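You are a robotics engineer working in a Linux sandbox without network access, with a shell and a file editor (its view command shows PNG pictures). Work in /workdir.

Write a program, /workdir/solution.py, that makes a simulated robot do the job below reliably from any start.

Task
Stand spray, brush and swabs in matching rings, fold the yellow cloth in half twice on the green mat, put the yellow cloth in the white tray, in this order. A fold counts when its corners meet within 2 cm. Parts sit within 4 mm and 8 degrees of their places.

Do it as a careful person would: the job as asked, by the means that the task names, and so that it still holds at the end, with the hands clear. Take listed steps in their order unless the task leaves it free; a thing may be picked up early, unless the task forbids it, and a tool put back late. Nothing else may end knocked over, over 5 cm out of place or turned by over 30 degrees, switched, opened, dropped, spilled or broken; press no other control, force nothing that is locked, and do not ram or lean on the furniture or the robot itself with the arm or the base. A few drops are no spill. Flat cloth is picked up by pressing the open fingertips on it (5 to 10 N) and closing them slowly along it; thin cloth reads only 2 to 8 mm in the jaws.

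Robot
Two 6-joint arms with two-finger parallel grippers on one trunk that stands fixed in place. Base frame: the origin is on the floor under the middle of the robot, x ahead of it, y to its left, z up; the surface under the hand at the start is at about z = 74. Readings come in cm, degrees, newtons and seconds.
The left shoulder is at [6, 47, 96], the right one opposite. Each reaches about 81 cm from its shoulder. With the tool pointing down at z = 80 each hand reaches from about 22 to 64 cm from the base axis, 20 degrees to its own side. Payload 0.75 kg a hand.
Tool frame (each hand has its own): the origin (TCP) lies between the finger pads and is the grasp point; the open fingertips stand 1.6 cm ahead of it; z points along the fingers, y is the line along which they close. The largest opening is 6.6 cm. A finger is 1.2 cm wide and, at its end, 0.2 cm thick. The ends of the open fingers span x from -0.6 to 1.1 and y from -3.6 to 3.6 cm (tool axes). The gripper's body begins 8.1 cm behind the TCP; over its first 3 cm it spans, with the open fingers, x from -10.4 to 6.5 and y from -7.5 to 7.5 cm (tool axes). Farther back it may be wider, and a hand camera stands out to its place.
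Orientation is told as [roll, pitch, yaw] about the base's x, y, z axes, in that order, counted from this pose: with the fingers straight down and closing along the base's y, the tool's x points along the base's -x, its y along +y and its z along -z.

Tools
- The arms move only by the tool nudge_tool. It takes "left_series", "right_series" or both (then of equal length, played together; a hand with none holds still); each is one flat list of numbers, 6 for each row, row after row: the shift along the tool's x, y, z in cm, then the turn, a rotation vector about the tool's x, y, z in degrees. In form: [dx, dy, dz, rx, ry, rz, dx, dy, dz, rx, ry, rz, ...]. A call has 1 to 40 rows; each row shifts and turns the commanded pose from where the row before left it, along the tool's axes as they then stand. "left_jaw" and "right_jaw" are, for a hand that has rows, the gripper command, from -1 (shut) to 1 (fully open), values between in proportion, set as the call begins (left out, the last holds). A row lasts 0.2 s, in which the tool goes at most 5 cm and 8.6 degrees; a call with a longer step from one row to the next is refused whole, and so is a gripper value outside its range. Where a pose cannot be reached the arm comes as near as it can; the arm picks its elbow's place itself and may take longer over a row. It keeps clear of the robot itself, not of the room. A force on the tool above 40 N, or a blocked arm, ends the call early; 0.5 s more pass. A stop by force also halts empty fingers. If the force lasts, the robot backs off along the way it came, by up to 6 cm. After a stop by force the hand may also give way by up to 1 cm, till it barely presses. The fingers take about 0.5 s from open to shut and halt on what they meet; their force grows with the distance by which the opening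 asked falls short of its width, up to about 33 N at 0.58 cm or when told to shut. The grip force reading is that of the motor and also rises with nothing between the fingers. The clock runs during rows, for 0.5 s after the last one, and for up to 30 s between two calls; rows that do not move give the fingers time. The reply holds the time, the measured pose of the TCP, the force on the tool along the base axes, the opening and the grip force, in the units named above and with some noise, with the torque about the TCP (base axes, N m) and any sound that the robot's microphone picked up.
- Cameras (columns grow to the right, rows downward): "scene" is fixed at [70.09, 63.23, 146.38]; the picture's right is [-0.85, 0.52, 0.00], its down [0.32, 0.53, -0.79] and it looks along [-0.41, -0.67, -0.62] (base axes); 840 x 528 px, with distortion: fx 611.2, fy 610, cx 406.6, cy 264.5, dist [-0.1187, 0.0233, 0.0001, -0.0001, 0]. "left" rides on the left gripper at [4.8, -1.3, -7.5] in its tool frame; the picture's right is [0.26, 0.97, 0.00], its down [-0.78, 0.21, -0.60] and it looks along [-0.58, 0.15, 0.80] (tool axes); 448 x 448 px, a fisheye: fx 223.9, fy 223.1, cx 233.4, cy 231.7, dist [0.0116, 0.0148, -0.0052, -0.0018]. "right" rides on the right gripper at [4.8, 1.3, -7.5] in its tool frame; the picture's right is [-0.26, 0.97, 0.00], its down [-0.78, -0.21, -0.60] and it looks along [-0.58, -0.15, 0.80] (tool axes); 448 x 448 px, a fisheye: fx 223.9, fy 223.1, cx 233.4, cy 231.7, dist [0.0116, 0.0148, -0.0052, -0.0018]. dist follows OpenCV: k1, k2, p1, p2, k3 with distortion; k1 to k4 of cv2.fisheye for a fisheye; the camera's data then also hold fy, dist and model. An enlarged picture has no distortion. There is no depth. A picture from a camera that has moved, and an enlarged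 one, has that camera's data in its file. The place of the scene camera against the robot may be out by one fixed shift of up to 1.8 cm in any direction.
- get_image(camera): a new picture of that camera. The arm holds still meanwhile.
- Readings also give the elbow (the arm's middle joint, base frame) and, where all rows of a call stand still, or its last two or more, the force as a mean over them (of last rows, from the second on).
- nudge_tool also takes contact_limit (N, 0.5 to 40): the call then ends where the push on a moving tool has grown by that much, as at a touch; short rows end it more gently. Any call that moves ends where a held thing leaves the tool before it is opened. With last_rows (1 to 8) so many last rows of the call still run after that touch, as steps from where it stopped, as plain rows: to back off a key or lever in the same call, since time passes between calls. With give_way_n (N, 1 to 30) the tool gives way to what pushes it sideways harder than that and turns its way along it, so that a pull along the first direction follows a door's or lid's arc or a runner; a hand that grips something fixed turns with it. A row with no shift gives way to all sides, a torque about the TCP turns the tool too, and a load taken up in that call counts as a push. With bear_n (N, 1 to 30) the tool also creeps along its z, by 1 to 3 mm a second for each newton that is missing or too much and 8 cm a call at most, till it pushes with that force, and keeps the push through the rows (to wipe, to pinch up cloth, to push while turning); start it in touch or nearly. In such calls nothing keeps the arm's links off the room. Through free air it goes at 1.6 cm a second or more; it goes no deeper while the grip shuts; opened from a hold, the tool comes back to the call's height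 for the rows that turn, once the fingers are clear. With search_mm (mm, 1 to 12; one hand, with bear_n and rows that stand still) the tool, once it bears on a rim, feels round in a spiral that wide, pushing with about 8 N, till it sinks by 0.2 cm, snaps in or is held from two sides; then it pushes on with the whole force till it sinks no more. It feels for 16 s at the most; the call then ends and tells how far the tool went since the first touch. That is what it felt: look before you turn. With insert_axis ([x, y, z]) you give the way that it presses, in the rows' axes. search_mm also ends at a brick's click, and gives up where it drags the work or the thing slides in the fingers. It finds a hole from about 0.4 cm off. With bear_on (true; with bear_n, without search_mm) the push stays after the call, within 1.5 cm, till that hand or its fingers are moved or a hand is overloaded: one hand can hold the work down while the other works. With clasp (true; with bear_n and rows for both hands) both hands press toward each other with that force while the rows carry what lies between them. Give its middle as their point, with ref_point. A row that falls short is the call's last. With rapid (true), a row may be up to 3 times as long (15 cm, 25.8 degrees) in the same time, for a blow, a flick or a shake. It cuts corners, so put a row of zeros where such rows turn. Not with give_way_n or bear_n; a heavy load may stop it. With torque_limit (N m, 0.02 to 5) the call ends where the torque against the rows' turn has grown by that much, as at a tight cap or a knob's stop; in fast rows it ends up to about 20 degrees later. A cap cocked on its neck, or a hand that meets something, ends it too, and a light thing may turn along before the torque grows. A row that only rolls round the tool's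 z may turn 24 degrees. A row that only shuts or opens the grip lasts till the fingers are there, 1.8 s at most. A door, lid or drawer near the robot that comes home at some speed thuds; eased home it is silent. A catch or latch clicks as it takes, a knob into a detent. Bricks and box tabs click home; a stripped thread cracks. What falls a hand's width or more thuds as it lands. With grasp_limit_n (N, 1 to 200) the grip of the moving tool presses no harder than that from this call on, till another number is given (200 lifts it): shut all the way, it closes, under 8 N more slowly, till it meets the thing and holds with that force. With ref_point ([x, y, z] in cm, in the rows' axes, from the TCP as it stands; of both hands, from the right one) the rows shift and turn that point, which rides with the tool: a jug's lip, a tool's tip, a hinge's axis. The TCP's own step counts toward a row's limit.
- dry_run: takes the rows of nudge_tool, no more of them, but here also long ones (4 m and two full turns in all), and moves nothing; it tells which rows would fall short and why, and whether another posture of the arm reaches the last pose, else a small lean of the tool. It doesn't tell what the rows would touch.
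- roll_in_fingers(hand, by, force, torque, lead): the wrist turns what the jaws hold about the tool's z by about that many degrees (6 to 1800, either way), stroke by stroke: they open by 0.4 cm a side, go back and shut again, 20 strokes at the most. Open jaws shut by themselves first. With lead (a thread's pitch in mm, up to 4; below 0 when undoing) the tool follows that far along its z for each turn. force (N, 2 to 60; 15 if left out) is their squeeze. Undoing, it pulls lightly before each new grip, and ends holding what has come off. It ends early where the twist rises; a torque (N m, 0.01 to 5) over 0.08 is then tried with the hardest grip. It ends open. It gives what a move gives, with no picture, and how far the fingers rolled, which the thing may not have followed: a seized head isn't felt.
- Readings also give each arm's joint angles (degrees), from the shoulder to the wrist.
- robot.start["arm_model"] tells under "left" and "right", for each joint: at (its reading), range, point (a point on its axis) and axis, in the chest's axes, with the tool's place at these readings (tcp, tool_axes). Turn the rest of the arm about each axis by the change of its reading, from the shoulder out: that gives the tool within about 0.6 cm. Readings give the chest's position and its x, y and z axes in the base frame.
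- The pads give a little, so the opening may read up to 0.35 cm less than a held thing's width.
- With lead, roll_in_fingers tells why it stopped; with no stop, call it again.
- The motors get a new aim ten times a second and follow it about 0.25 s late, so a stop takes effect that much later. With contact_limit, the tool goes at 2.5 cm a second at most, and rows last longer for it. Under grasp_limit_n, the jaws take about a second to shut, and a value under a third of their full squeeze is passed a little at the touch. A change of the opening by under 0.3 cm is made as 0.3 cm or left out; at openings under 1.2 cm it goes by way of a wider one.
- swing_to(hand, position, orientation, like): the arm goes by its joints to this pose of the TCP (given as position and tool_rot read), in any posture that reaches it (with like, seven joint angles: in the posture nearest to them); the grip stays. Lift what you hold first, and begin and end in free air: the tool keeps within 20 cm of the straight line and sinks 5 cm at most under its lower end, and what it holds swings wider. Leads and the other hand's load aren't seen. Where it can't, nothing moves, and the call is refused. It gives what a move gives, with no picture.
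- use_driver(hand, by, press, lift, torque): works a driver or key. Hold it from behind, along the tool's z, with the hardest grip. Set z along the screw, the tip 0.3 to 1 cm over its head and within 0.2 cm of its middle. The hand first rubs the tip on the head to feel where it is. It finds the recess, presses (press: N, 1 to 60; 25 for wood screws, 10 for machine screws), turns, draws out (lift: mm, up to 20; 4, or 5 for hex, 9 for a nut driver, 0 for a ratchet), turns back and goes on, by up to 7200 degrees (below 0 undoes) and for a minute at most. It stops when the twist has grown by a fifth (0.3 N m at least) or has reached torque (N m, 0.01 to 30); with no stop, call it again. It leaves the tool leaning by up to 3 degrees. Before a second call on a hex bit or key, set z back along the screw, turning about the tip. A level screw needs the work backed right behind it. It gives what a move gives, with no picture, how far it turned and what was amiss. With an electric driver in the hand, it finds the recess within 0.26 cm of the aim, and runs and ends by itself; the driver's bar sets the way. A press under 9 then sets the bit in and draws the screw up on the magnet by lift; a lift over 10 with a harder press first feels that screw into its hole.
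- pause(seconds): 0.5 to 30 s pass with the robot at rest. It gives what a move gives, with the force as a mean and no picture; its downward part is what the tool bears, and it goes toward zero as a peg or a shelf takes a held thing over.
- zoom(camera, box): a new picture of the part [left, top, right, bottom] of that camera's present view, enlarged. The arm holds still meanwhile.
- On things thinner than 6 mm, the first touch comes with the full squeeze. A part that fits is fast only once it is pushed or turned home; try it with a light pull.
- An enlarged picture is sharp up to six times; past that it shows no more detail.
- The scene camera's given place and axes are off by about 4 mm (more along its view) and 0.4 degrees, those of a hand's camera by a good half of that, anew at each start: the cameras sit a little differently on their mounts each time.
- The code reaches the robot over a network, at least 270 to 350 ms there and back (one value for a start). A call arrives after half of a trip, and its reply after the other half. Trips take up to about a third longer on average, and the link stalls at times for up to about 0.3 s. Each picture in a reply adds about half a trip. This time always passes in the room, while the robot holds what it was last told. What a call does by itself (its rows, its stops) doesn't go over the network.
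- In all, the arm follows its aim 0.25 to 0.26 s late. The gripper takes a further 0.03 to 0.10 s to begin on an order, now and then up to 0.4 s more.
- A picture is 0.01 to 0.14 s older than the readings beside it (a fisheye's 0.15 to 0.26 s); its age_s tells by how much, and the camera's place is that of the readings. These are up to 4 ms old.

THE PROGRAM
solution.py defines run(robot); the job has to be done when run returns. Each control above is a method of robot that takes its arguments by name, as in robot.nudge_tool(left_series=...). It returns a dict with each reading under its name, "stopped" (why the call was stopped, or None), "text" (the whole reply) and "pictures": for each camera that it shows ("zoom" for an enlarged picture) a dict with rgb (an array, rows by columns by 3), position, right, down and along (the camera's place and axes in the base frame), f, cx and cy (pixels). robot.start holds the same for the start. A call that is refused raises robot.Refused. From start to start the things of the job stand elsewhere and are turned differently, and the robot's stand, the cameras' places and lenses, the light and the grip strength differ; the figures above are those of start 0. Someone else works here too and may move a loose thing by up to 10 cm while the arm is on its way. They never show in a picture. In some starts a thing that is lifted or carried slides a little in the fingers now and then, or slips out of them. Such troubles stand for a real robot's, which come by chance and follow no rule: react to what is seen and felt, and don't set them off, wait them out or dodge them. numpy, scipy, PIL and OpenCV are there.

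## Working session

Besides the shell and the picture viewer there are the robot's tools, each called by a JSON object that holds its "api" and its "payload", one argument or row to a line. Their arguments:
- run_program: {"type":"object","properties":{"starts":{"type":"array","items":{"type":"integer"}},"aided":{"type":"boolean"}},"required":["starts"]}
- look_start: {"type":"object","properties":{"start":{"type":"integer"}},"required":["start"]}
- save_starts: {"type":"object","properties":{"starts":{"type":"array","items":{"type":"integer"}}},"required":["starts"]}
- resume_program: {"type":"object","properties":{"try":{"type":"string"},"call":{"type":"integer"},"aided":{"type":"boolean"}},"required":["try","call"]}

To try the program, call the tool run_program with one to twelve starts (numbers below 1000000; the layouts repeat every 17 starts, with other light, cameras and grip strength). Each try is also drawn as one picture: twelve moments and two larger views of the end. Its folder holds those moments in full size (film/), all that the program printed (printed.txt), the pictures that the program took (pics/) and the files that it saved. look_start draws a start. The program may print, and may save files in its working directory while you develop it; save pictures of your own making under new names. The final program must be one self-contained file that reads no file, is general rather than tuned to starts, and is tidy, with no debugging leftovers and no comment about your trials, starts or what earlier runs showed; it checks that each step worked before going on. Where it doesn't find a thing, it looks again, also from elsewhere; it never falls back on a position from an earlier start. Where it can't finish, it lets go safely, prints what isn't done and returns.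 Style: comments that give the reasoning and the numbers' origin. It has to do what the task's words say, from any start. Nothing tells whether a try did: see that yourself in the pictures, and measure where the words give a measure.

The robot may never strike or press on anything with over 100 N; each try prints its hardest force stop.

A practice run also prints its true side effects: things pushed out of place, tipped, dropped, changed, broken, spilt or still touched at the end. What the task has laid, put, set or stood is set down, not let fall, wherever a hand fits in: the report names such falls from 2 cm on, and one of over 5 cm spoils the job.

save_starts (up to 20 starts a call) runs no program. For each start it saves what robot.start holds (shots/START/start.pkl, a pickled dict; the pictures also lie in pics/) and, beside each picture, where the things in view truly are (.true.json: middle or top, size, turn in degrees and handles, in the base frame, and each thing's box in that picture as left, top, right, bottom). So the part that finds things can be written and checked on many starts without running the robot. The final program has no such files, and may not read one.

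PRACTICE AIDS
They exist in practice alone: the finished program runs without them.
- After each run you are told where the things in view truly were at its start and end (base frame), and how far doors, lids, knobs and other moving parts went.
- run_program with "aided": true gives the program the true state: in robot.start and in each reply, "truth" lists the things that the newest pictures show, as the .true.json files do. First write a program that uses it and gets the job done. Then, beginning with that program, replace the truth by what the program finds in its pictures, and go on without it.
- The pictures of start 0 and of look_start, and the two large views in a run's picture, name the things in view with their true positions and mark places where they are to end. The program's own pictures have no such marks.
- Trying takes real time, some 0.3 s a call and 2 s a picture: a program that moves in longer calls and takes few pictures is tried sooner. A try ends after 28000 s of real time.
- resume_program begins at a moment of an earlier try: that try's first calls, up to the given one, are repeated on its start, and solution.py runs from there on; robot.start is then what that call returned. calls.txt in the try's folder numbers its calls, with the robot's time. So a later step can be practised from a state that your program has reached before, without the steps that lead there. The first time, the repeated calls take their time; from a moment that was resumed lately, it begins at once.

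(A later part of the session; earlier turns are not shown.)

{"api": "run_program", "payload": {
  "starts": [0,17,34,51,68,85,102,119,136,153,170,187],
  "aided": true
}}

```text
start 0: the program ran to its end; ended at 40 s after 25 calls; force stops 0; side effects: none; picture: runs/007_start0/film.png
truly, at the start (base frame, cm): screen spray middle [61.4, -45.0, 79.6], turned 40.0 degrees; dust brush middle [69.0, -16.5, 78.2], turned 88.0 degrees; swab tube middle [67.9, -31.0, 78.0], turned -88.0 degrees; yellow cloth middle [46.0, 7.0, 74.3], its own corners [[27.6, 22.0, 74.3], [31.1, -10.2, 74.3], [63.3, -7.4, 74.3], [59.8, 24.8, 74.3]], 100% lying open; green mat top [47.3, 8.0, 74.2], turned 90.0 degrees; white tray top [39.1, -25.0, 74.4], turned 90.0 degrees; battery cell middle [34.8, -43.0, 75.5], turned -90.0 degrees; battery cell middle [38.8, -43.0, 75.5], turned 90.0 degrees; white tray middle [41.8, -25.0, 75.7], turned -90.0 degrees; battery cell middle [42.8, -43.0, 75.5], turned 90.0 degrees; battery cell middle [46.8, -43.0, 75.5], turned -90.0 degrees; cell rest middle [44.8, -43.0, 74.5], turned -90.0 degrees; battery cell middle [50.8, -43.0, 75.5], turned -90.0 degrees; battery cell middle [54.8, -43.0, 75.5], turned 90.0 degrees; lower battery shell middle [44.8, -64.0, 74.6], turned -90.0 degrees
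truly, at the end (base frame, cm): screen spray middle [61.4, -45.0, 79.6], turned 40.0 degrees; dust brush middle [69.0, -16.5, 78.2], turned 88.0 degrees; swab tube middle [67.9, -31.0, 78.0], turned -88.0 degrees; yellow cloth middle [38.8, 8.6, 74.8], its own corners [[28.1, 21.9, 74.3], [31.9, -10.2, 74.3], [54.2, 7.3, 74.3], [28.1, 20.5, 75.5]], 56% lying open; green mat top [47.3, 8.0, 74.2], turned 90.0 degrees; white tray top [39.1, -25.0, 74.4], turned 90.0 degrees; white tray middle [41.8, -25.0, 75.7], turned -90.0 degrees; battery cell middle [34.8, -43.0, 75.5], turned -90.0 degrees; battery cell middle [38.8, -43.0, 75.5], turned 90.0 degrees; battery cell middle [42.8, -43.0, 75.5], turned 90.0 degrees; cell rest middle [44.8, -43.0, 74.5], turned -90.0 degrees; battery cell middle [46.8, -43.0, 75.5], turned -90.0 degrees; battery cell middle [50.8, -43.0, 75.5], turned -90.0 degrees; battery cell middle [54.8, -43.0, 75.5], turned 90.0 degrees

start 17: the program ran to its end; ended at 39 s after 25 calls; force stops 0; side effects: none; picture: runs/007_start17/film.png
truly, at the start (base frame, cm): screen spray middle [61.4, -45.0, 79.6], turned 40.0 degrees; dust brush middle [69.0, -16.5, 78.2], turned 88.0 degrees; swab tube middle [67.9, -31.0, 78.0], turned -88.0 degrees; yellow cloth middle [46.0, 7.0, 74.3], its own corners [[27.6, 22.0, 74.3], [31.1, -10.2, 74.3], [63.3, -7.4, 74.3], [59.8, 24.8, 74.3]], 100% lying open; green mat top [47.3, 8.0, 74.2], turned 90.0 degrees; white tray top [39.1, -25.0, 74.4], turned 90.0 degrees; battery cell middle [38.8, -43.0, 75.5], turned 90.0 degrees; battery cell middle [42.8, -43.0, 75.5], turned 90.0 degrees; battery cell middle [34.8, -43.0, 75.5], turned -90.0 degrees; battery cell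 middle [46.8, -43.0, 75.5], turned -90.0 degrees; cell rest middle [44.8, -43.0, 74.5], turned -90.0 degrees; battery cell middle [50.8, -43.0, 75.5], turned -90.0 degrees; battery cell middle [54.8, -43.0, 75.5], turned 90.0 degrees; white tray middle [41.8, -25.0, 75.7], turned -90.0 degrees; lower battery shell middle [44.8, -64.0, 74.6], turned -90.0 degrees; upper battery shell middle [56.3, -64.0, 74.7], turned -90.0 degrees
truly, at the end (base frame, cm): screen spray middle [61.4, -45.0, 79.6], turned 40.0 degrees; dust brush middle [69.0, -16.5, 78.2], turned 88.0 degrees; swab tube middle [67.9, -31.0, 78.0], turned -88.0 degrees; yellow cloth middle [37.5, 6.1, 74.4], its own corners [[28.1, 21.6, 74.3], [32.4, -10.5, 74.3], [31.5, -9.9, 75.4], [30.1, 20.4, 75.6]], 54% lying open; green mat top [47.3, 8.0, 74.2], turned 90.0 degrees; white tray top [39.1, -25.0, 74.4], turned 90.0 degrees; white tray middle [41.8, -25.0, 75.7], turned -90.0 degrees; battery cell middle [34.8, -43.0, 75.5], turned -90.0 degrees; battery cell middle [38.8, -43.0, 75.5], turned 90.0 degrees; battery cell middle [42.8, -43.0, 75.5], turned 90.0 degrees; cell rest middle [44.8, -43.0, 74.5], turned -90.0 degrees; battery cell middle [46.8, -43.0, 75.5], turned -90.0 degrees; battery cell middle [50.8, -43.0, 75.5], turned -90.0 degrees; battery cell middle [54.8, -43.0, 75.5], turned 90.0 degrees

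start 34: the program ran to its end; ended at 38 s after 24 calls; force stops 0; side effects: none; picture: runs/007_start34/film.png
truly, at the start (base frame, cm): screen spray middle [61.4, -45.0, 79.6], turned 40.0 degrees; dust brush middle [69.0, -16.5, 78.2], turned 88.0 degrees; swab tube middle [67.9, -31.0, 78.0], turned -88.0 degrees; yellow cloth middle [46.0, 7.0, 74.3], its own corners [[27.6, 22.0, 74.3], [31.1, -10.2, 74.3], [63.3, -7.4, 74.3], [59.8, 24.8, 74.3]], 100% lying open; green mat top [47.3, 8.0, 74.2], turned 90.0 degrees; white tray top [39.1, -25.0, 74.4], turned 90.0 degrees; minus contact middle [35.6, -83.1, 75.5], turned -90.0 degrees; bridge contact middle [42.2, -83.1, 75.5], turned -90.0 degrees; contact rest middle [44.8, -85.5, 74.5], turned -90.0 degrees; lower battery shell middle [44.8, -64.0, 74.6], turned -90.0 degrees; white tray middle [41.8, -25.0, 75.7], turned -90.0 degrees; upper battery shell middle [56.3, -64.0, 74.7], turned -90.0 degrees; battery cell middle [34.8, -43.0, 75.5], turned -90.0 degrees; battery cell middle [38.8, -43.0, 75.5], turned 90.0 degrees; battery cell middle [42.8, -43.0, 75.5], turned 90.0 degrees
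truly, at the end (base frame, cm): screen spray middle [61.4, -45.0, 79.6], turned 40.0 degrees; dust brush middle [69.0, -16.5, 78.2], turned 88.0 degrees; swab tube middle [67.9, -31.0, 78.0], turned -88.0 degrees; yellow cloth middle [40.0, 8.4, 74.7], its own corners [[28.0, 21.7, 74.3], [32.1, -10.4, 74.3], [56.4, 5.9, 74.3], [32.1, 23.1, 75.6]], 62% lying open; green mat top [47.3, 8.0, 74.2], turned 90.0 degrees; white tray top [39.1, -25.0, 74.4], turned 90.0 degrees; white tray middle [41.8, -25.0, 75.7], turned -90.0 degrees; battery cell middle [34.8, -43.0, 75.5], turned -90.0 degrees; battery cell middle [38.8, -43.0, 75.5], turned 90.0 degrees; battery cell middle [42.8, -43.0, 75.5], turned 90.0 degrees; cell rest middle [44.8, -43.0, 74.5], turned -90.0 degrees; battery cell middle [46.8, -43.0, 75.5], turned -90.0 degrees; battery cell middle [50.8, -43.0, 75.5], turned -90.0 degrees; battery cell middle [54.8, -43.0, 75.5], turned 90.0 degrees; port board middle [48.8, 58.8, 75.6], turned -90.0 degrees

start 51: the program ran to its end; ended at 41 s after 25 calls; force stops 0; side effects: none; picture: runs/007_start51/film.png
truly, at the start (base frame, cm): screen spray middle [61.4, -45.0, 79.6], turned 40.0 degrees; dust brush middle [69.0, -16.5, 78.2], turned 88.0 degrees; swab tube middle [67.9, -31.0, 78.0], turned -88.0 degrees; yellow cloth middle [46.0, 7.0, 74.3], its own corners [[27.6, 22.0, 74.3], [31.1, -10.2, 74.3], [63.3, -7.4, 74.3], [59.8, 24.8, 74.3]], 100% lying open; green mat top [47.3, 8.0, 74.2], turned 90.0 degrees; white tray top [39.1, -25.0, 74.4], turned 90.0 degrees; battery cell middle [42.8, -43.0, 75.5], turned 90.0 degrees; battery cell middle [38.8, -43.0, 75.5], turned 90.0 degrees; battery cell middle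 [46.8, -43.0, 75.5], turned -90.0 degrees; battery cell middle [34.8, -43.0, 75.5], turned -90.0 degrees; cell rest middle [44.8, -43.0, 74.5], turned -90.0 degrees; battery cell middle [50.8, -43.0, 75.5], turned -90.0 degrees; battery cell middle [54.8, -43.0, 75.5], turned 90.0 degrees; white tray middle [41.8, -25.0, 75.7], turned -90.0 degrees; lower battery shell middle [44.8, -64.0, 74.6], turned -90.0 degrees; upper battery shell middle [56.3, -64.0, 74.7], turned -90.0 degrees
truly, at the end (base frame, cm): screen spray middle [61.4, -45.0, 79.6], turned 40.0 degrees; dust brush middle [69.0, -16.5, 78.2], turned 88.0 degrees; swab tube middle [67.9, -31.0, 78.0], turned -88.0 degrees; yellow cloth middle [36.1, 6.1, 74.5], its own corners [[28.3, 21.5, 74.3], [32.6, -10.3, 74.3], [30.0, -8.7, 75.5], [27.2, 19.9, 75.5]], 55% lying open; green mat top [47.3, 8.0, 74.2], turned 90.0 degrees; white tray top [39.1, -25.0, 74.4], turned 90.0 degrees; white tray middle [41.8, -25.0, 75.7], turned -90.0 degrees; battery cell middle [34.8, -43.0, 75.5], turned -90.0 degrees; battery cell middle [38.8, -43.0, 75.5], turned 90.0 degrees; battery cell middle [42.8, -43.0, 75.5], turned 90.0 degrees; cell rest middle [44.8, -43.0, 74.5], turned -90.0 degrees; battery cell middle [46.8, -43.0, 75.5], turned -90.0 degrees; battery cell middle [50.8, -43.0, 75.5], turned -90.0 degrees; battery cell middle [54.8, -43.0, 75.5], turned 90.0 degrees; port board middle [48.8, 58.8, 75.6], turned -90.0 degrees

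start 68: the program ran to its end; ended at 40 s after 25 calls; force stops 0; side effects: none; picture: runs/007_start68/film.png
truly, at the start (base frame, cm): screen spray middle [61.4, -45.0, 79.6], turned 40.0 degrees; dust brush middle [69.0, -16.5, 78.2], turned 88.0 degrees; swab tube middle [67.9, -31.0, 78.0], turned -88.0 degrees; yellow cloth middle [46.0, 7.0, 74.3], its own corners [[27.6, 22.0, 74.3], [31.1, -10.2, 74.3], [63.3, -7.4, 74.3], [59.8, 24.8, 74.3]], 100% lying open; green mat top [47.3, 8.0, 74.2], turned 90.0 degrees; white tray top [39.1, -25.0, 74.4], turned 90.0 degrees; minus contact middle [35.6, -83.1, 75.5], turned -90.0 degrees; bridge contact middle [42.2, -83.1, 75.5], turned -90.0 degrees; contact rest middle [44.8, -85.5, 74.5], turned -90.0 degrees; lower battery shell middle [44.8, -64.0, 74.6], turned -90.0 degrees; white tray middle [41.8, -25.0, 75.7], turned -90.0 degrees; upper battery shell middle [56.3, -64.0, 74.7], turned -90.0 degrees; battery cell middle [34.8, -43.0, 75.5], turned -90.0 degrees; battery cell middle [38.8, -43.0, 75.5], turned 90.0 degrees; battery cell middle [42.8, -43.0, 75.5], turned 90.0 degrees
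truly, at the end (base frame, cm): screen spray middle [61.4, -45.0, 79.6], turned 40.0 degrees; dust brush middle [69.0, -16.5, 78.2], turned 88.0 degrees; swab tube middle [67.9, -31.0, 78.0], turned -88.0 degrees; yellow cloth middle [35.9, 5.5, 74.5], its own corners [[28.3, 21.4, 74.3], [32.7, -10.5, 74.3], [30.0, -10.8, 74.8], [27.6, 19.4, 75.1]], 53% lying open; green mat top [47.3, 8.0, 74.2], turned 90.0 degrees; white tray top [39.1, -25.0, 74.4], turned 90.0 degrees; white tray middle [41.8, -25.0, 75.7], turned -90.0 degrees; battery cell middle [34.8, -43.0, 75.5], turned -90.0 degrees; battery cell middle [38.8, -43.0, 75.5], turned 90.0 degrees; battery cell middle [42.8, -43.0, 75.5], turned 90.0 degrees; cell rest middle [44.8, -43.0, 74.5], turned -90.0 degrees; battery cell middle [46.8, -43.0, 75.5], turned -90.0 degrees; battery cell middle [50.8, -43.0, 75.5], turned -90.0 degrees; battery cell middle [54.8, -43.0, 75.5], turned 90.0 degrees; port board middle [48.8, 58.8, 75.6], turned -90.0 degrees

start 85: the program ran to its end; ended at 40 s after 25 calls; force stops 0; side effects: none; picture: runs/007_start85/film.png
truly, at the start (base frame, cm): screen spray middle [61.4, -45.0, 79.6], turned 40.0 degrees; dust brush middle [69.0, -16.5, 78.2], turned 88.0 degrees; swab tube middle [68.0, -30.9, 78.0], turned -88.0 degrees; yellow cloth middle [46.0, 7.0, 74.3], its own corners [[27.6, 22.0, 74.3], [31.1, -10.1, 74.3], [63.3, -7.3, 74.3], [59.8, 24.8, 74.3]], 100% lying open; green mat top [47.3, 8.0, 74.2], turned 90.0 degrees; white tray top [39.1, -25.0, 74.4], turned 90.0 degrees; minus contact middle [35.6, -83.1, 75.5], turned -90.0 degrees; bridge contact middle [42.2, -83.1, 75.5], turned -90.0 degrees; contact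 rest middle [44.8, -85.5, 74.5], turned -90.0 degrees; lower battery shell middle [44.8, -64.0, 74.6], turned -90.0 degrees; white tray middle [41.8, -25.0, 75.7], turned -90.0 degrees; upper battery shell middle [56.3, -64.0, 74.7], turned -90.0 degrees; battery cell middle [34.8, -43.0, 75.5], turned -90.0 degrees
truly, at the end (base frame, cm): screen spray middle [61.4, -45.0, 79.6], turned 40.0 degrees; dust brush middle [69.0, -16.5, 78.2], turned 88.0 degrees; swab tube middle [68.0, -30.9, 78.0], turned -88.0 degrees; yellow cloth middle [35.9, 5.8, 74.4], its own corners [[28.1, 22.0, 74.3], [31.7, -10.2, 74.3], [28.7, -11.1, 74.3], [25.7, 19.3, 75.0]], 58% lying open; green mat top [47.3, 8.0, 74.2], turned 90.0 degrees; white tray top [39.1, -25.0, 74.4], turned 90.0 degrees; white tray middle [41.8, -25.0, 75.7], turned -90.0 degrees; battery cell middle [34.8, -43.0, 75.5], turned -90.0 degrees; battery cell middle [38.8, -43.0, 75.5], turned 90.0 degrees; battery cell middle [42.8, -43.0, 75.5], turned 90.0 degrees; cell rest middle [44.8, -43.0, 74.5], turned -90.0 degrees; battery cell middle [46.8, -43.0, 75.5], turned -90.0 degrees; battery cell middle [50.8, -43.0, 75.5], turned -90.0 degrees; battery cell middle [54.8, -43.0, 75.5], turned 90.0 degrees

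start 102: the program ran to its end; ended at 41 s after 24 calls; force stops 0; side effects: none; picture: runs/007_start102/film.png
truly, at the start (base frame, cm): screen spray middle [61.4, -45.0, 79.6], turned 40.0 degrees; dust brush middle [69.0, -16.5, 78.2], turned 88.0 degrees; swab tube middle [67.9, -31.0, 78.0], turned -88.0 degrees; yellow cloth middle [46.0, 7.0, 74.3], its own corners [[27.6, 22.0, 74.3], [31.1, -10.2, 74.3], [63.3, -7.4, 74.3], [59.8, 24.8, 74.3]], 100% lying open; green mat top [47.3, 8.0, 74.2], turned 90.0 degrees; white tray top [39.1, -25.0, 74.4], turned 90.0 degrees; minus contact middle [35.6, -83.1, 75.5], turned -90.0 degrees; bridge contact middle [42.2, -83.1, 75.5], turned -90.0 degrees; contact rest middle [44.8, -85.5, 74.5], turned -90.0 degrees; lower battery shell middle [44.8, -64.0, 74.6], turned -90.0 degrees; white tray middle [41.8, -25.0, 75.7], turned -90.0 degrees; upper battery shell middle [56.3, -64.0, 74.7], turned -90.0 degrees; battery cell middle [34.8, -43.0, 75.5], turned -90.0 degrees; battery cell middle [38.8, -43.0, 75.5], turned 90.0 degrees
truly, at the end (base frame, cm): screen spray middle [61.4, -45.0, 79.6], turned 40.0 degrees; dust brush middle [69.0, -16.5, 78.2], turned 88.0 degrees; swab tube middle [67.9, -31.0, 78.0], turned -88.0 degrees; yellow cloth middle [35.3, 5.6, 74.6], its own corners [[28.5, 21.8, 74.3], [32.8, -10.4, 74.3], [28.9, -10.1, 74.9], [26.5, 19.4, 75.3]], 53% lying open; green mat top [47.3, 8.0, 74.2], turned 90.0 degrees; white tray top [39.1, -25.0, 74.4], turned 90.0 degrees; white tray middle [41.8, -25.0, 75.7], turned -90.0 degrees; battery cell middle [34.8, -43.0, 75.5], turned -90.0 degrees; battery cell middle [38.8, -43.0, 75.5], turned 90.0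 degrees; battery cell middle [42.8, -43.0, 75.5], turned 90.0 degrees; cell rest middle [44.8, -43.0, 74.5], turned -90.0 degrees; battery cell middle [46.8, -43.0, 75.5], turned -90.0 degrees; battery cell middle [50.8, -43.0, 75.5], turned -90.0 degrees; battery cell middle [54.8, -43.0, 75.5], turned 90.0 degrees

start 119: the program ran to its end; ended at 38 s after 24 calls; force stops 0; side effects: none; picture: runs/007_start119/film.png
truly, at the start (base frame, cm): screen spray middle [61.4, -45.0, 79.6], turned 40.0 degrees; dust brush middle [69.0, -16.5, 78.2], turned 88.0 degrees; swab tube middle [67.9, -31.0, 78.0], turned -88.0 degrees; yellow cloth middle [46.0, 7.0, 74.3], its own corners [[27.6, 22.0, 74.3], [31.1, -10.2, 74.3], [63.3, -7.4, 74.3], [59.8, 24.8, 74.3]], 100% lying open; green mat top [47.3, 8.0, 74.2], turned 90.0 degrees; white tray top [39.1, -25.0, 74.4], turned 90.0 degrees; battery cell middle [42.8, -43.0, 75.5], turned 90.0 degrees; battery cell middle [38.8, -43.0, 75.5], turned 90.0 degrees; battery cell middle [46.8, -43.0, 75.5], turned -90.0 degrees; battery cell middle [34.8, -43.0, 75.5], turned -90.0 degrees; battery cell middle [50.8, -43.0, 75.5], turned -90.0 degrees; cell rest middle [44.8, -43.0, 74.5], turned -90.0 degrees; battery cell middle [54.8, -43.0, 75.5], turned 90.0 degrees; white tray middle [41.8, -25.0, 75.7], turned -90.0 degrees; lower battery shell middle [44.8, -64.0, 74.6], turned -90.0 degrees; upper battery shell middle [56.3, -64.0, 74.7], turned -90.0 degrees
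truly, at the end (base frame, cm): screen spray middle [61.4, -45.0, 79.6], turned 40.0 degrees; dust brush middle [69.0, -16.5, 78.2], turned 88.0 degrees; swab tube middle [67.9, -31.0, 78.0], turned -88.0 degrees; yellow cloth middle [36.6, 5.9, 74.5], its own corners [[28.3, 22.1, 74.3], [31.8, -10.0, 74.3], [30.1, -9.7, 74.9], [26.9, 19.7, 75.1]], 54% lying open; green mat top [47.3, 8.0, 74.2], turned 90.0 degrees; white tray top [39.1, -25.0, 74.4], turned 90.0 degrees; white tray middle [41.8, -25.0, 75.7], turned -90.0 degrees; battery cell middle [34.8, -43.0, 75.5], turned -90.0 degrees; battery cell middle [38.8, -43.0, 75.5], turned 90.0 degrees; battery cell middle [42.8, -43.0, 75.5], turned 90.0 degrees; cell rest middle [44.8, -43.0, 74.5], turned -90.0 degrees; battery cell middle [46.8, -43.0, 75.5], turned -90.0 degrees; battery cell middle [50.8, -43.0, 75.5], turned -90.0 degrees

start 136: the program ran to its end; ended at 41 s after 25 calls; force stops 0; side effects: none; picture: runs/007_start136/film.png
truly, at the start (base frame, cm): screen spray middle [61.4, -45.0, 79.6], turned 40.0 degrees; dust brush middle [69.0, -16.5, 78.2], turned 88.0 degrees; swab tube middle [67.9, -31.0, 78.0], turned -88.0 degrees; yellow cloth middle [46.0, 7.0, 74.3], its own corners [[27.6, 22.0, 74.3], [31.1, -10.2, 74.3], [63.3, -7.4, 74.3], [59.8, 24.8, 74.3]], 100% lying open; green mat top [47.3, 8.0, 74.2], turned 90.0 degrees; white tray top [39.1, -25.0, 74.4], turned 90.0 degrees; minus contact middle [35.6, -83.1, 75.5], turned -90.0 degrees; bridge contact middle [42.2, -83.1, 75.5], turned -90.0 degrees; contact rest middle [44.8, -85.5, 74.5], turned -90.0 degrees; lower battery shell middle [44.8, -64.0, 74.6], turned -90.0 degrees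; white tray middle [41.8, -25.0, 75.7], turned -90.0 degrees; upper battery shell middle [56.3, -64.0, 74.7], turned -90.0 degrees; battery cell middle [34.8, -43.0, 75.5], turned -90.0 degrees; battery cell middle [38.8, -43.0, 75.5], turned 90.0 degrees
truly, at the end (base frame, cm): screen spray middle [61.4, -45.0, 79.6], turned 40.0 degrees; dust brush middle [69.0, -16.5, 78.2], turned 88.0 degrees; swab tube middle [67.9, -31.0, 78.0], turned -88.0 degrees; yellow cloth middle [36.2, 5.4, 74.7], its own corners [[28.3, 21.9, 74.3], [31.9, -10.2, 74.3], [30.4, -6.8, 75.3], [31.6, 18.0, 76.4]], 43% lying open; green mat top [47.3, 8.0, 74.2], turned 90.0 degrees; white tray top [39.1, -25.0, 74.4], turned 90.0 degrees; white tray middle [41.8, -25.0, 75.7], turned -90.0 degrees; battery cell middle [34.8, -43.0, 75.5], turned -90.0 degrees; battery cell middle [38.8, -43.0, 75.5], turned 90.0 degrees; battery cell middle [42.8, -43.0, 75.5], turned 90.0 degrees; cell rest middle [44.8, -43.0, 74.5], turned -90.0 degrees; battery cell middle [46.8, -43.0, 75.5], turned -90.0 degrees; battery cell middle [50.8, -43.0, 75.5], turned -90.0 degrees

start 153: the program ran to its end; ended at 37 s after 24 calls; force stops 0; side effects: none; picture: runs/007_start153/film.png
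truly, at the start (base frame, cm): screen spray middle [61.4, -45.0, 79.6], turned 40.0 degrees; dust brush middle [69.0, -16.5, 78.2], turned 88.0 degrees; swab tube middle [67.9, -31.0, 78.0], turned -88.0 degrees; yellow cloth middle [46.0, 7.0, 74.3], its own corners [[27.6, 22.0, 74.3], [31.1, -10.2, 74.3], [63.3, -7.4, 74.3], [59.8, 24.8, 74.3]], 100% lying open; green mat top [47.3, 8.0, 74.2], turned 90.0 degrees; white tray top [39.1, -25.0, 74.4], turned 90.0 degrees; white tray middle [41.8, -25.0, 75.7], turned -90.0 degrees; battery cell middle [42.8, -43.0, 75.5], turned 90.0 degrees; battery cell middle [38.8, -43.0, 75.5], turned 90.0 degrees; battery cell middle [46.8, -43.0, 75.5], turned -90.0 degrees; battery cell middle [34.8, -43.0, 75.5], turned -90.0 degrees; cell rest middle [44.8, -43.0, 74.5], turned -90.0 degrees; battery cell middle [50.8, -43.0, 75.5], turned -90.0 degrees; battery cell middle [54.8, -43.0, 75.5], turned 90.0 degrees
truly, at the end (base frame, cm): screen spray middle [61.4, -45.0, 79.6], turned 40.0 degrees; dust brush middle [69.0, -16.5, 78.2], turned 88.0 degrees; swab tube middle [67.9, -31.0, 78.0], turned -88.0 degrees; yellow cloth middle [39.4, 7.5, 74.7], its own corners [[28.1, 21.6, 74.3], [32.3, -10.5, 74.3], [55.6, 5.6, 74.3], [29.9, 20.6, 74.5]], 58% lying open; green mat top [47.3, 8.0, 74.2], turned 90.0 degrees; white tray top [39.1, -25.0, 74.4], turned 90.0 degrees; white tray middle [41.8, -25.0, 75.7], turned -90.0 degrees; battery cell middle [34.8, -43.0, 75.5], turned -90.0 degrees; battery cell middle [38.8, -43.0, 75.5], turned 90.0 degrees; battery cell middle [42.8, -43.0, 75.5], turned 90.0 degrees; cell rest middle [44.8, -43.0, 74.5], turned -90.0 degrees; battery cell middle [46.8, -43.0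, 75.5], turned -90.0 degrees; battery cell middle [50.8, -43.0, 75.5], turned -90.0 degrees; battery cell middle [54.8, -43.0, 75.5], turned 90.0 degrees

start 170: the program ran to its end; ended at 35 s after 24 calls; force stops 0; side effects: none; picture: runs/007_start170/film.png
truly, at the start (base frame, cm): screen spray middle [61.4, -45.0, 79.6], turned 40.0 degrees; dust brush middle [69.0, -16.5, 78.2], turned 88.0 degrees; swab tube middle [67.9, -31.0, 78.0], turned -88.0 degrees; yellow cloth middle [46.0, 7.0, 74.3], its own corners [[27.6, 22.0, 74.3], [31.1, -10.2, 74.3], [63.3, -7.4, 74.3], [59.8, 24.8, 74.3]], 100% lying open; green mat top [47.3, 8.0, 74.2], turned 90.0 degrees; white tray top [39.1, -25.0, 74.4], turned 90.0 degrees; white tray middle [41.8, -25.0, 75.7], turned -90.0 degrees; battery cell middle [34.8, -43.0, 75.5], turned -90.0 degrees; battery cell middle [38.8, -43.0, 75.5], turned 90.0 degrees; battery cell middle [42.8, -43.0, 75.5], turned 90.0 degrees; battery cell middle [46.8, -43.0, 75.5], turned -90.0 degrees; cell rest middle [44.8, -43.0, 74.5], turned -90.0 degrees; battery cell middle [50.8, -43.0, 75.5], turned -90.0 degrees; battery cell middle [54.8, -43.0, 75.5], turned 90.0 degrees
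truly, at the end (base frame, cm): screen spray middle [61.4, -45.0, 79.6], turned 40.0 degrees; dust brush middle [69.0, -16.5, 78.2], turned 88.0 degrees; swab tube middle [67.9, -31.0, 78.0], turned -88.0 degrees; yellow cloth middle [45.9, 6.8, 74.4], its own corners [[28.4, 22.1, 74.3], [31.8, -10.1, 74.3], [62.1, -6.1, 74.3], [48.0, 12.7, 75.3]], 90% lying open; green mat top [47.3, 8.0, 74.2], turned 90.0 degrees; white tray top [39.1, -25.0, 74.4], turned 90.0 degrees; white tray middle [41.8, -25.0, 75.7], turned -90.0 degrees; battery cell middle [38.8, -43.0, 75.5], turned 90.0 degrees; battery cell middle [34.8, -43.0, 75.5], turned -90.0 degrees; battery cell middle [42.8, -43.0, 75.5], turned 90.0 degrees; battery cell middle [46.8, -43.0, 75.5], turned -90.0 degrees; cell rest middle [44.8, -43.0, 74.5], turned -90.0 degrees; battery cell middle [50.8, -43.0, 75.5], turned -90.0 degrees; battery cell middle [54.8, -43.0, 75.5], turned 90.0 degrees

start 187: the program ran to its end; ended at 34 s after 24 calls; force stops 0; side effects: none; picture: runs/007_start187/film.png
truly, at the start (base frame, cm): screen spray middle [61.4, -45.0, 79.6], turned 40.0 degrees; dust brush middle [69.0, -16.5, 78.2], turned 88.0 degrees; swab tube middle [67.9, -31.0, 78.0], turned -88.0 degrees; yellow cloth middle [46.0, 7.0, 74.3], its own corners [[27.6, 22.0, 74.3], [31.1, -10.2, 74.3], [63.3, -7.4, 74.3], [59.8, 24.8, 74.3]], 100% lying open; green mat top [47.3, 8.0, 74.2], turned 90.0 degrees; white tray top [39.1, -25.0, 74.4], turned 90.0 degrees; minus contact middle [35.6, -83.1, 75.5], turned -90.0 degrees; bridge contact middle [42.2, -83.1, 75.5], turned -90.0 degrees; contact rest middle [44.8, -85.5, 74.5], turned -90.0 degrees; lower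 battery shell middle [44.8, -64.0, 74.6], turned -90.0 degrees; white tray middle [41.8, -25.0, 75.7], turned -90.0 degrees; upper battery shell middle [56.3, -64.0, 74.7], turned -90.0 degrees
truly, at the end (base frame, cm): screen spray middle [61.4, -45.0, 79.6], turned 40.0 degrees; dust brush middle [69.0, -16.5, 78.2], turned 88.0 degrees; swab tube middle [67.9, -31.0, 78.0], turned -88.0 degrees; yellow cloth middle [46.4, 7.1, 74.3], its own corners [[27.7, 21.4, 74.3], [32.5, -10.6, 74.3], [62.6, -7.2, 74.3], [59.5, 24.6, 74.3]], 100% lying open; green mat top [47.3, 8.0, 74.2], turned 90.0 degrees; white tray middle [41.8, -25.0, 75.7], turned -90.0 degrees
```

```bash
cd /workdir/dev; python3 ortho.py 7
```

```text
start0 {'phi': 45, 'd': 3, 'rot': 90, 'te': 0} gap=0.17 gap=0.0
     STOP stopped in row 5 (right hand): the held thing left the tool; the commanded pose is now the measured one
     RESULT  open 0.56 top 77.5 dL [ 0.  -1.4] dR [22.3 17.5] max 32.3
start17 {'phi': 45, 'd': 3, 'rot': 90, 'te': 40} gap=0.23 gap=0.14
     RESULT  open 0.54 top 75.6 dL [ 2.  -1.2] dR [-0.9  0.6] max 32.4
start34 {'phi': 45, 'd': 2.2, 'rot': 90, 'te': 40} gap=0.2 gap=0.0
     RESULT  open 0.62 top 76.9 dL [4.1 1.4] dR [24.3 16.3] max 33.5
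start51 {'phi': 45, 'd': 3, 'rot': 135, 'te': 0} gap=0.16 gap=0.21
     RESULT  open 0.55 top 76.0 dL [-1.1 -1.6] dR [-2.6  1.6] max 32.1
start68 {'phi': 60, 'd': 2.5, 'rot': 120, 'te': 0} gap=0.16 gap=0.19
     RESULT  open 0.53 top 76.2 dL [-0.7 -2. ] dR [-2.7 -0.3] max 32.2
start85 {'phi': 60, 'd': 2.5, 'rot': 120, 'te': 40} gap=0.18 gap=0.2
     RESULT  open 0.58 top 75.8 dL [-2.4 -2.7] dR [-3.  -0.9] max 33.1
start102 {'phi': 80, 'd': 2.2, 'rot': 160, 'te': 0} gap=0.17 gap=0.14
     RESULT  open 0.53 top 76.8 dL [-2.  -2.4] dR [-3.9  0.3] max 32.5
start119 {'phi': 80, 'd': 2.2, 'rot': 160, 'te': 40} gap=0.15 gap=0.18
     RESULT  open 0.54 top 76.2 dL [-1.4 -2.4] dR [-1.7  0.3] max 32.3
start136 {'phi': 80, 'd': 3, 'rot': 160, 'te': 40} gap=0.21 gap=0.21
     RESULT  open 0.43 top 77.1 dL [ 3.3 -3.9] dR [-1.5  3.4] max 32.3
start153 {'phi': 80, 'd': 2.2, 'rot': 0, 'te': 55, 'az': 0} gap=0.17 gap=0.0
     RESULT  open 0.58 top 76.7 dL [ 1.8 -1. ] dR [23.3 16.1] max 32.4
start170 {'phi': 80, 'd': 2.2, 'rot': 90, 'te': 45, 'az': 30} gap=0.19 gap=0.0
     STOP stopped in row 4 (right hand): the held thing left the tool; the commanded pose is now the measured one
     RESULT  open 0.9 top 75.9 dL [19.6 -9.4] dR [30.3  4. ] max 43.9
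start187 {'phi': 80, 'd': 1.5, 'rot': 160, 'te': 20} gap=0.0 gap=0.0
     STOP stopped in row 4 (right hand): the held thing left the tool; the commanded pose is now the measured one
     RESULT  open 1.0 top 75.5 dL [31.8  3.2] dR [30.1  3.4] max 45.1
```

View /tmp/a.png

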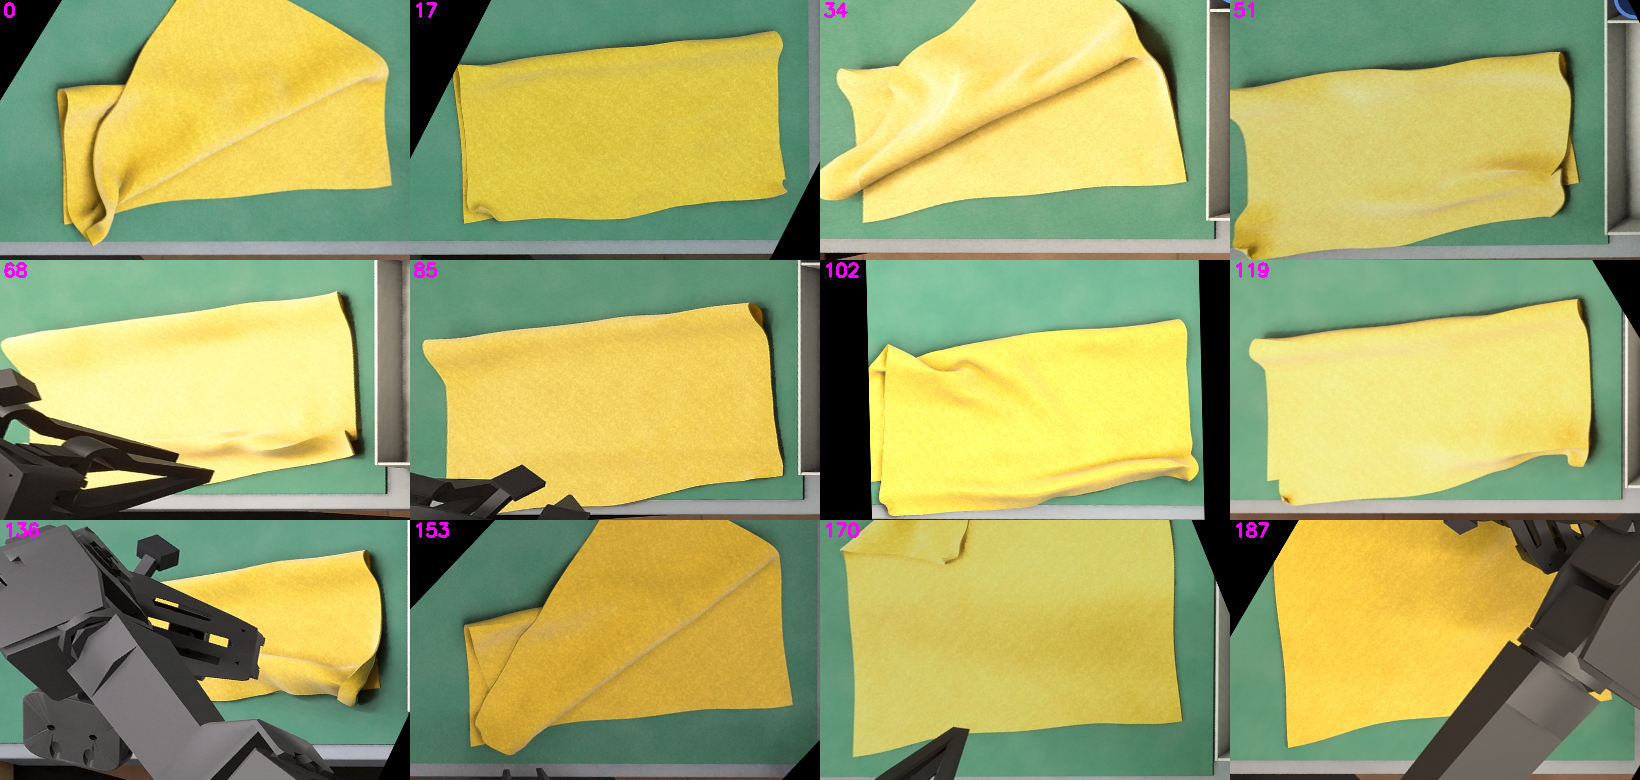

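```bash
cd /workdir; ls; ls dev runs | head -80; cat dev/cam.py
```

```text
__pycache__
dev
pics
runs
shots
solution.py
start0
summ.py
dev:
cam.py
e1.py
e2.py
e3.py
e4.py
e5.py
lib0.py
lib1.py
mk.sh
mont.py
ortho.py
t1.py
t2.py
t3.py
v.sh

runs:
002_start0
003_start0
004_start0
005_start0
005_start10
005_start17
005_start3
006_start0
006_start102
006_start119
006_start136
006_start153
006_start17
006_start170
006_start187
006_start34
006_start51
006_start68
006_start85
007_start0
007_start102
007_start119
007_start136
007_start153
007_start17
007_start170
007_start187
007_start34
007_start51
007_start68
007_start85
import numpy as np, cv2, json
from scipy.spatial.transform import Rotation as Rot
from scipy.spatial import cKDTree
from scipy.optimize import least_squares
from scipy import ndimage
from PIL import Image
np.set_printoptions(precision=2,suppress=True,linewidth=160)
def rv(v): return Rot.from_rotvec(v,degrees=True).as_matrix()
def logr(R): return Rot.from_matrix(R).as_rotvec(degrees=True)
class View:
    def __init__(s,p):
        s.rgb=p['rgb']; s.pos=np.array(p['position'],float)
        s.axes=Rot.from_matrix(np.array([p['right'],p['down'],p['along']],float).T).as_matrix()
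        s.f=np.array([p['f'],p.get('fy',p['f'])]); s.c=np.array([p['cx'],p['cy']]); s.model=p.get('model'); s.dist=np.array(p.get('dist',[0]*5),float)
    def moved(s,shift,turn,about=None):
        import copy
        v=copy.copy(s); R=rv(turn); about=s.pos if about is None else about
        v.pos=about+R@(s.pos-about)+shift; v.axes=R@s.axes; return v
    def project(s,P):
        X=(np.atleast_2d(P)-s.pos)@s.axes; k=s.dist
        if s.model=='fisheye':
            r=np.hypot(X[:,0],X[:,1])+1e-9; t=np.arctan2(r,X[:,2])
            xy=X[:,:2]*(t*(1+k[0]*t**2+k[1]*t**4+k[2]*t**6+k[3]*t**8)/r)[:,None]
        else:
            xy=X[:,:2]/X[:,2:]; r2=(xy**2).sum(1,keepdims=True); xy=xy*(1+k[0]*r2+k[1]*r2**2)
        return xy*s.f+s.c
    def local_rays(s,uv):
        xy=(np.atleast_2d(uv)-s.c)/s.f; k=s.dist; rd=np.linalg.norm(xy,axis=1)+1e-9; r=rd.copy()
        if s.model=='fisheye':
            for _ in range(8): r=rd/(1+k[0]*r**2+k[1]*r**4+k[2]*r**6+k[3]*r**8)
            return np.c_[xy*(np.sin(r)/rd)[:,None],np.cos(r)]
        for _ in range(8): r=rd/(1+k[0]*r**2+k[1]*r**4)
        d=np.c_[xy*(r/rd)[:,None],np.ones(len(r))]; return d/np.linalg.norm(d,axis=1,keepdims=True)
    def rays(s,uv): return s.local_rays(uv)@s.axes.T
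    def on_plane(s,uv,z):
        d=s.rays(uv); return s.pos+d*((z-s.pos[2])/np.minimum(d[:,2],-1e-3))[:,None]
    def sample(s,uv,img=None):
        img=s.rgb if img is None else img
        uv=np.asarray(uv,np.float32); sh=uv.shape[:-1]; u=uv.reshape(-1,2); n=len(u); m=-(-n//1000)*1000
        u=np.r_[u,np.zeros((m-n,2),np.float32)].reshape(-1,1000,2)
        o=cv2.remap(img.astype(np.float32),u[...,0],u[...,1],cv2.INTER_LINEAR)
        return o.reshape(m,-1)[:n].reshape(sh+img.shape[2:])
def load(f):
    p=json.load(open(f[:-4]+'.json')); p['rgb']=np.array(Image.open(f).convert('RGB')); return View(p)
def hsv(rgb):
    h=cv2.cvtColor(np.asarray(rgb,np.float32).reshape(-1,1,3)/255,cv2.COLOR_RGB2HSV).reshape(rgb.shape); return h[...,0],h[...,1],h[...,2]
def green_mask(rgb):
    h,s,v=hsv(cv2.GaussianBlur(rgb,(0,0),1.0)); return (h>115)&(h<180)&(s>.22)&(v>.22)
def is_yellow(rgb):
    h,s,v=hsv(rgb); return (h>38)&(h<75)&(s>.3)&(v>.4)
def green_edges(v,reach=3.0):
    """subpixel border of the green area: points, outward normals, colour beyond"""
    m=green_mask(v.rgb).astype(np.uint8); m=cv2.morphologyEx(m,cv2.MORPH_OPEN,np.ones((3,3),np.uint8))
    cs=[c[:,0] for c in cv2.findContours(m,cv2.RETR_LIST,cv2.CHAIN_APPROX_NONE)[0] if len(c)>30]
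    if not cs: return np.zeros((0,2)),np.zeros((0,2)),np.zeros((0,3))
    p=np.concatenate(cs)[::2].astype(float); sm=cv2.GaussianBlur(m.astype(np.float32),(0,0),2)
    g=np.dstack([cv2.Sobel(sm,-1,1,0),cv2.Sobel(sm,-1,0,1)]); n=-v.sample(p,g); n/=np.linalg.norm(n,axis=1,keepdims=True)+1e-9
    t=np.linspace(-reach,reach,13)+0.5
    pr=v.sample(p[:,None]+t[None,:,None]*n[:,None],cv2.GaussianBlur(v.rgb.astype(np.float32),(0,0),0.7))
    a=pr[:,:2].mean(1); b=pr[:,-2:].mean(1)
    ch=pr[...,1]-pr[...,0]; ca=ch[:,:2].mean(1,keepdims=True); cb=ch[:,-2:].mean(1,keepdims=True)
    w=np.clip((ch-cb)/np.maximum(ca-cb,1),0,1)
    off=t[0]+np.trapezoid(w,t,axis=1)
    ok=(b.max(1)>0.7*a.max(1))&((ca-cb)[:,0]>0.55*ca[:,0])&(p>5).all(1)&(p<np.array(m.shape[::-1])-6).all(1)
    return (p+off[:,None]*n)[ok],n[ok],b[ok]
def rect_pts(c,size,yaw=0,step=0.1):
    t=np.arange(-size/2,size/2,step); P=[];N=[]
    for k in range(4):
        a=np.radians(yaw+90*k); n=np.array([np.cos(a),np.sin(a)]); e=np.array([-n[1],n[0]])
        P.append(c[:2]+n*size/2+t[:,None]*e); N.append(np.tile(n,(len(t),1)))
    return np.concatenate(P),np.concatenate(N)
def fit_view(v,models,about,sig_p,sig_r,x0=None,ed=None):
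    """models: [(kind, pts, normals, z)], normals point away from green"""
    p,n,col=ed or green_edges(v); ye=is_yellow(col); gray=hsv(col)[1]<.25
    x=np.zeros(6) if x0 is None else x0.copy()
    d0=v.rays(p); d1=v.rays(p+n); trees=[cKDTree(m[1]) for m in models]
    for it,sc in enumerate([25,15,10,6,4,2.5,1.5,1,1,1]):
        R=rv(x[3:]); pos=about+R@(v.pos-about)+x[:3]; A=[];b=[];W=[];used=[]
        for (kind,P,N,z),tr in zip(models,trees):
            d=d0@R.T; sel=(ye if kind=='cloth' else gray)&(d[:,2]<-0.08); d=d[sel]; e=(d1@R.T)[sel]
            X=pos+d*((z-pos[2])/d[:,2])[:,None]; Y=pos+e*((z-pos[2])/np.minimum(e[:,2],-.01))[:,None]
            dist,i=tr.query(X[:,:2]); nn=np.c_[N[i],np.zeros(len(i))]; Q=np.c_[P[i],np.full(len(i),z)]
            # plane through camera and model tangent
            tang=np.cross([0,0,1],nn); m=np.cross(tang,Q-pos); m/=np.linalg.norm(m,axis=1,keepdims=True); m*=np.sign((m*nn).sum(1))[:,None]
            rng=np.linalg.norm(Q-pos,axis=1); r=(m*d).sum(1)*v.f[0]
            J=np.c_[m/rng[:,None], np.radians(1)*(np.cross(d,m)+np.cross(pos-x[:3]-about,m)/rng[:,None])]*v.f[0]
            agree=((e-d)*m).sum(1)/np.linalg.norm(e-d,axis=1)>0.7
            w=agree*(dist<3*sc*rng/v.f[0]/np.abs(d[:,2])+0.1)/(1+(r/sc)**2)**2
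            A.append(J);b.append(r);W.append(w); used.append(p[sel])
        A=np.concatenate(A);b=np.concatenate(b);W=np.concatenate(W); w=W/(2*max(sc,1))**2
        Pm=np.diag(1/np.r_[[sig_p]*3,[sig_r]*3]**2); Hh=A.T@(A*w[:,None])+Pm
        x=x-np.linalg.solve(Hh,A.T@(w*b)+Pm@x)
    good=W>0.25
    return x,dict(n=int(good.sum()),tot=len(W),rms=float(np.sqrt((b[good]**2).mean())) if good.any() else 9,sd=np.sqrt(np.diag(np.linalg.inv(Hh))),used=np.concatenate(used),good=good)
def cloth_model(v,z=74.35):
    p,n,col=green_edges(v); ye=is_yellow(col); X=v.on_plane(p[ye],z)[:,:2]
    return X,v.on_plane(p[ye]+n[ye],z)[:,:2]-X
def smooth_outline(X,D):
    tr=cKDTree(X); P=[];N=[]
    for x,d in zip(X,D):
        q=X[tr.query_ball_point(x,1.3)]
        if len(q)<3: continue
        m=q.mean(0); u,s,vt=np.linalg.svd(q-m); n=vt[1]*np.sign(vt[1]@d)
        if s[1]>0.2*s[0]: continue
        x=x-n*((x-m)@n)
        for t in (-.1,0,.1): P.append(x+t*vt[0]); N.append(n)
    return np.array(P),np.array(N)
```

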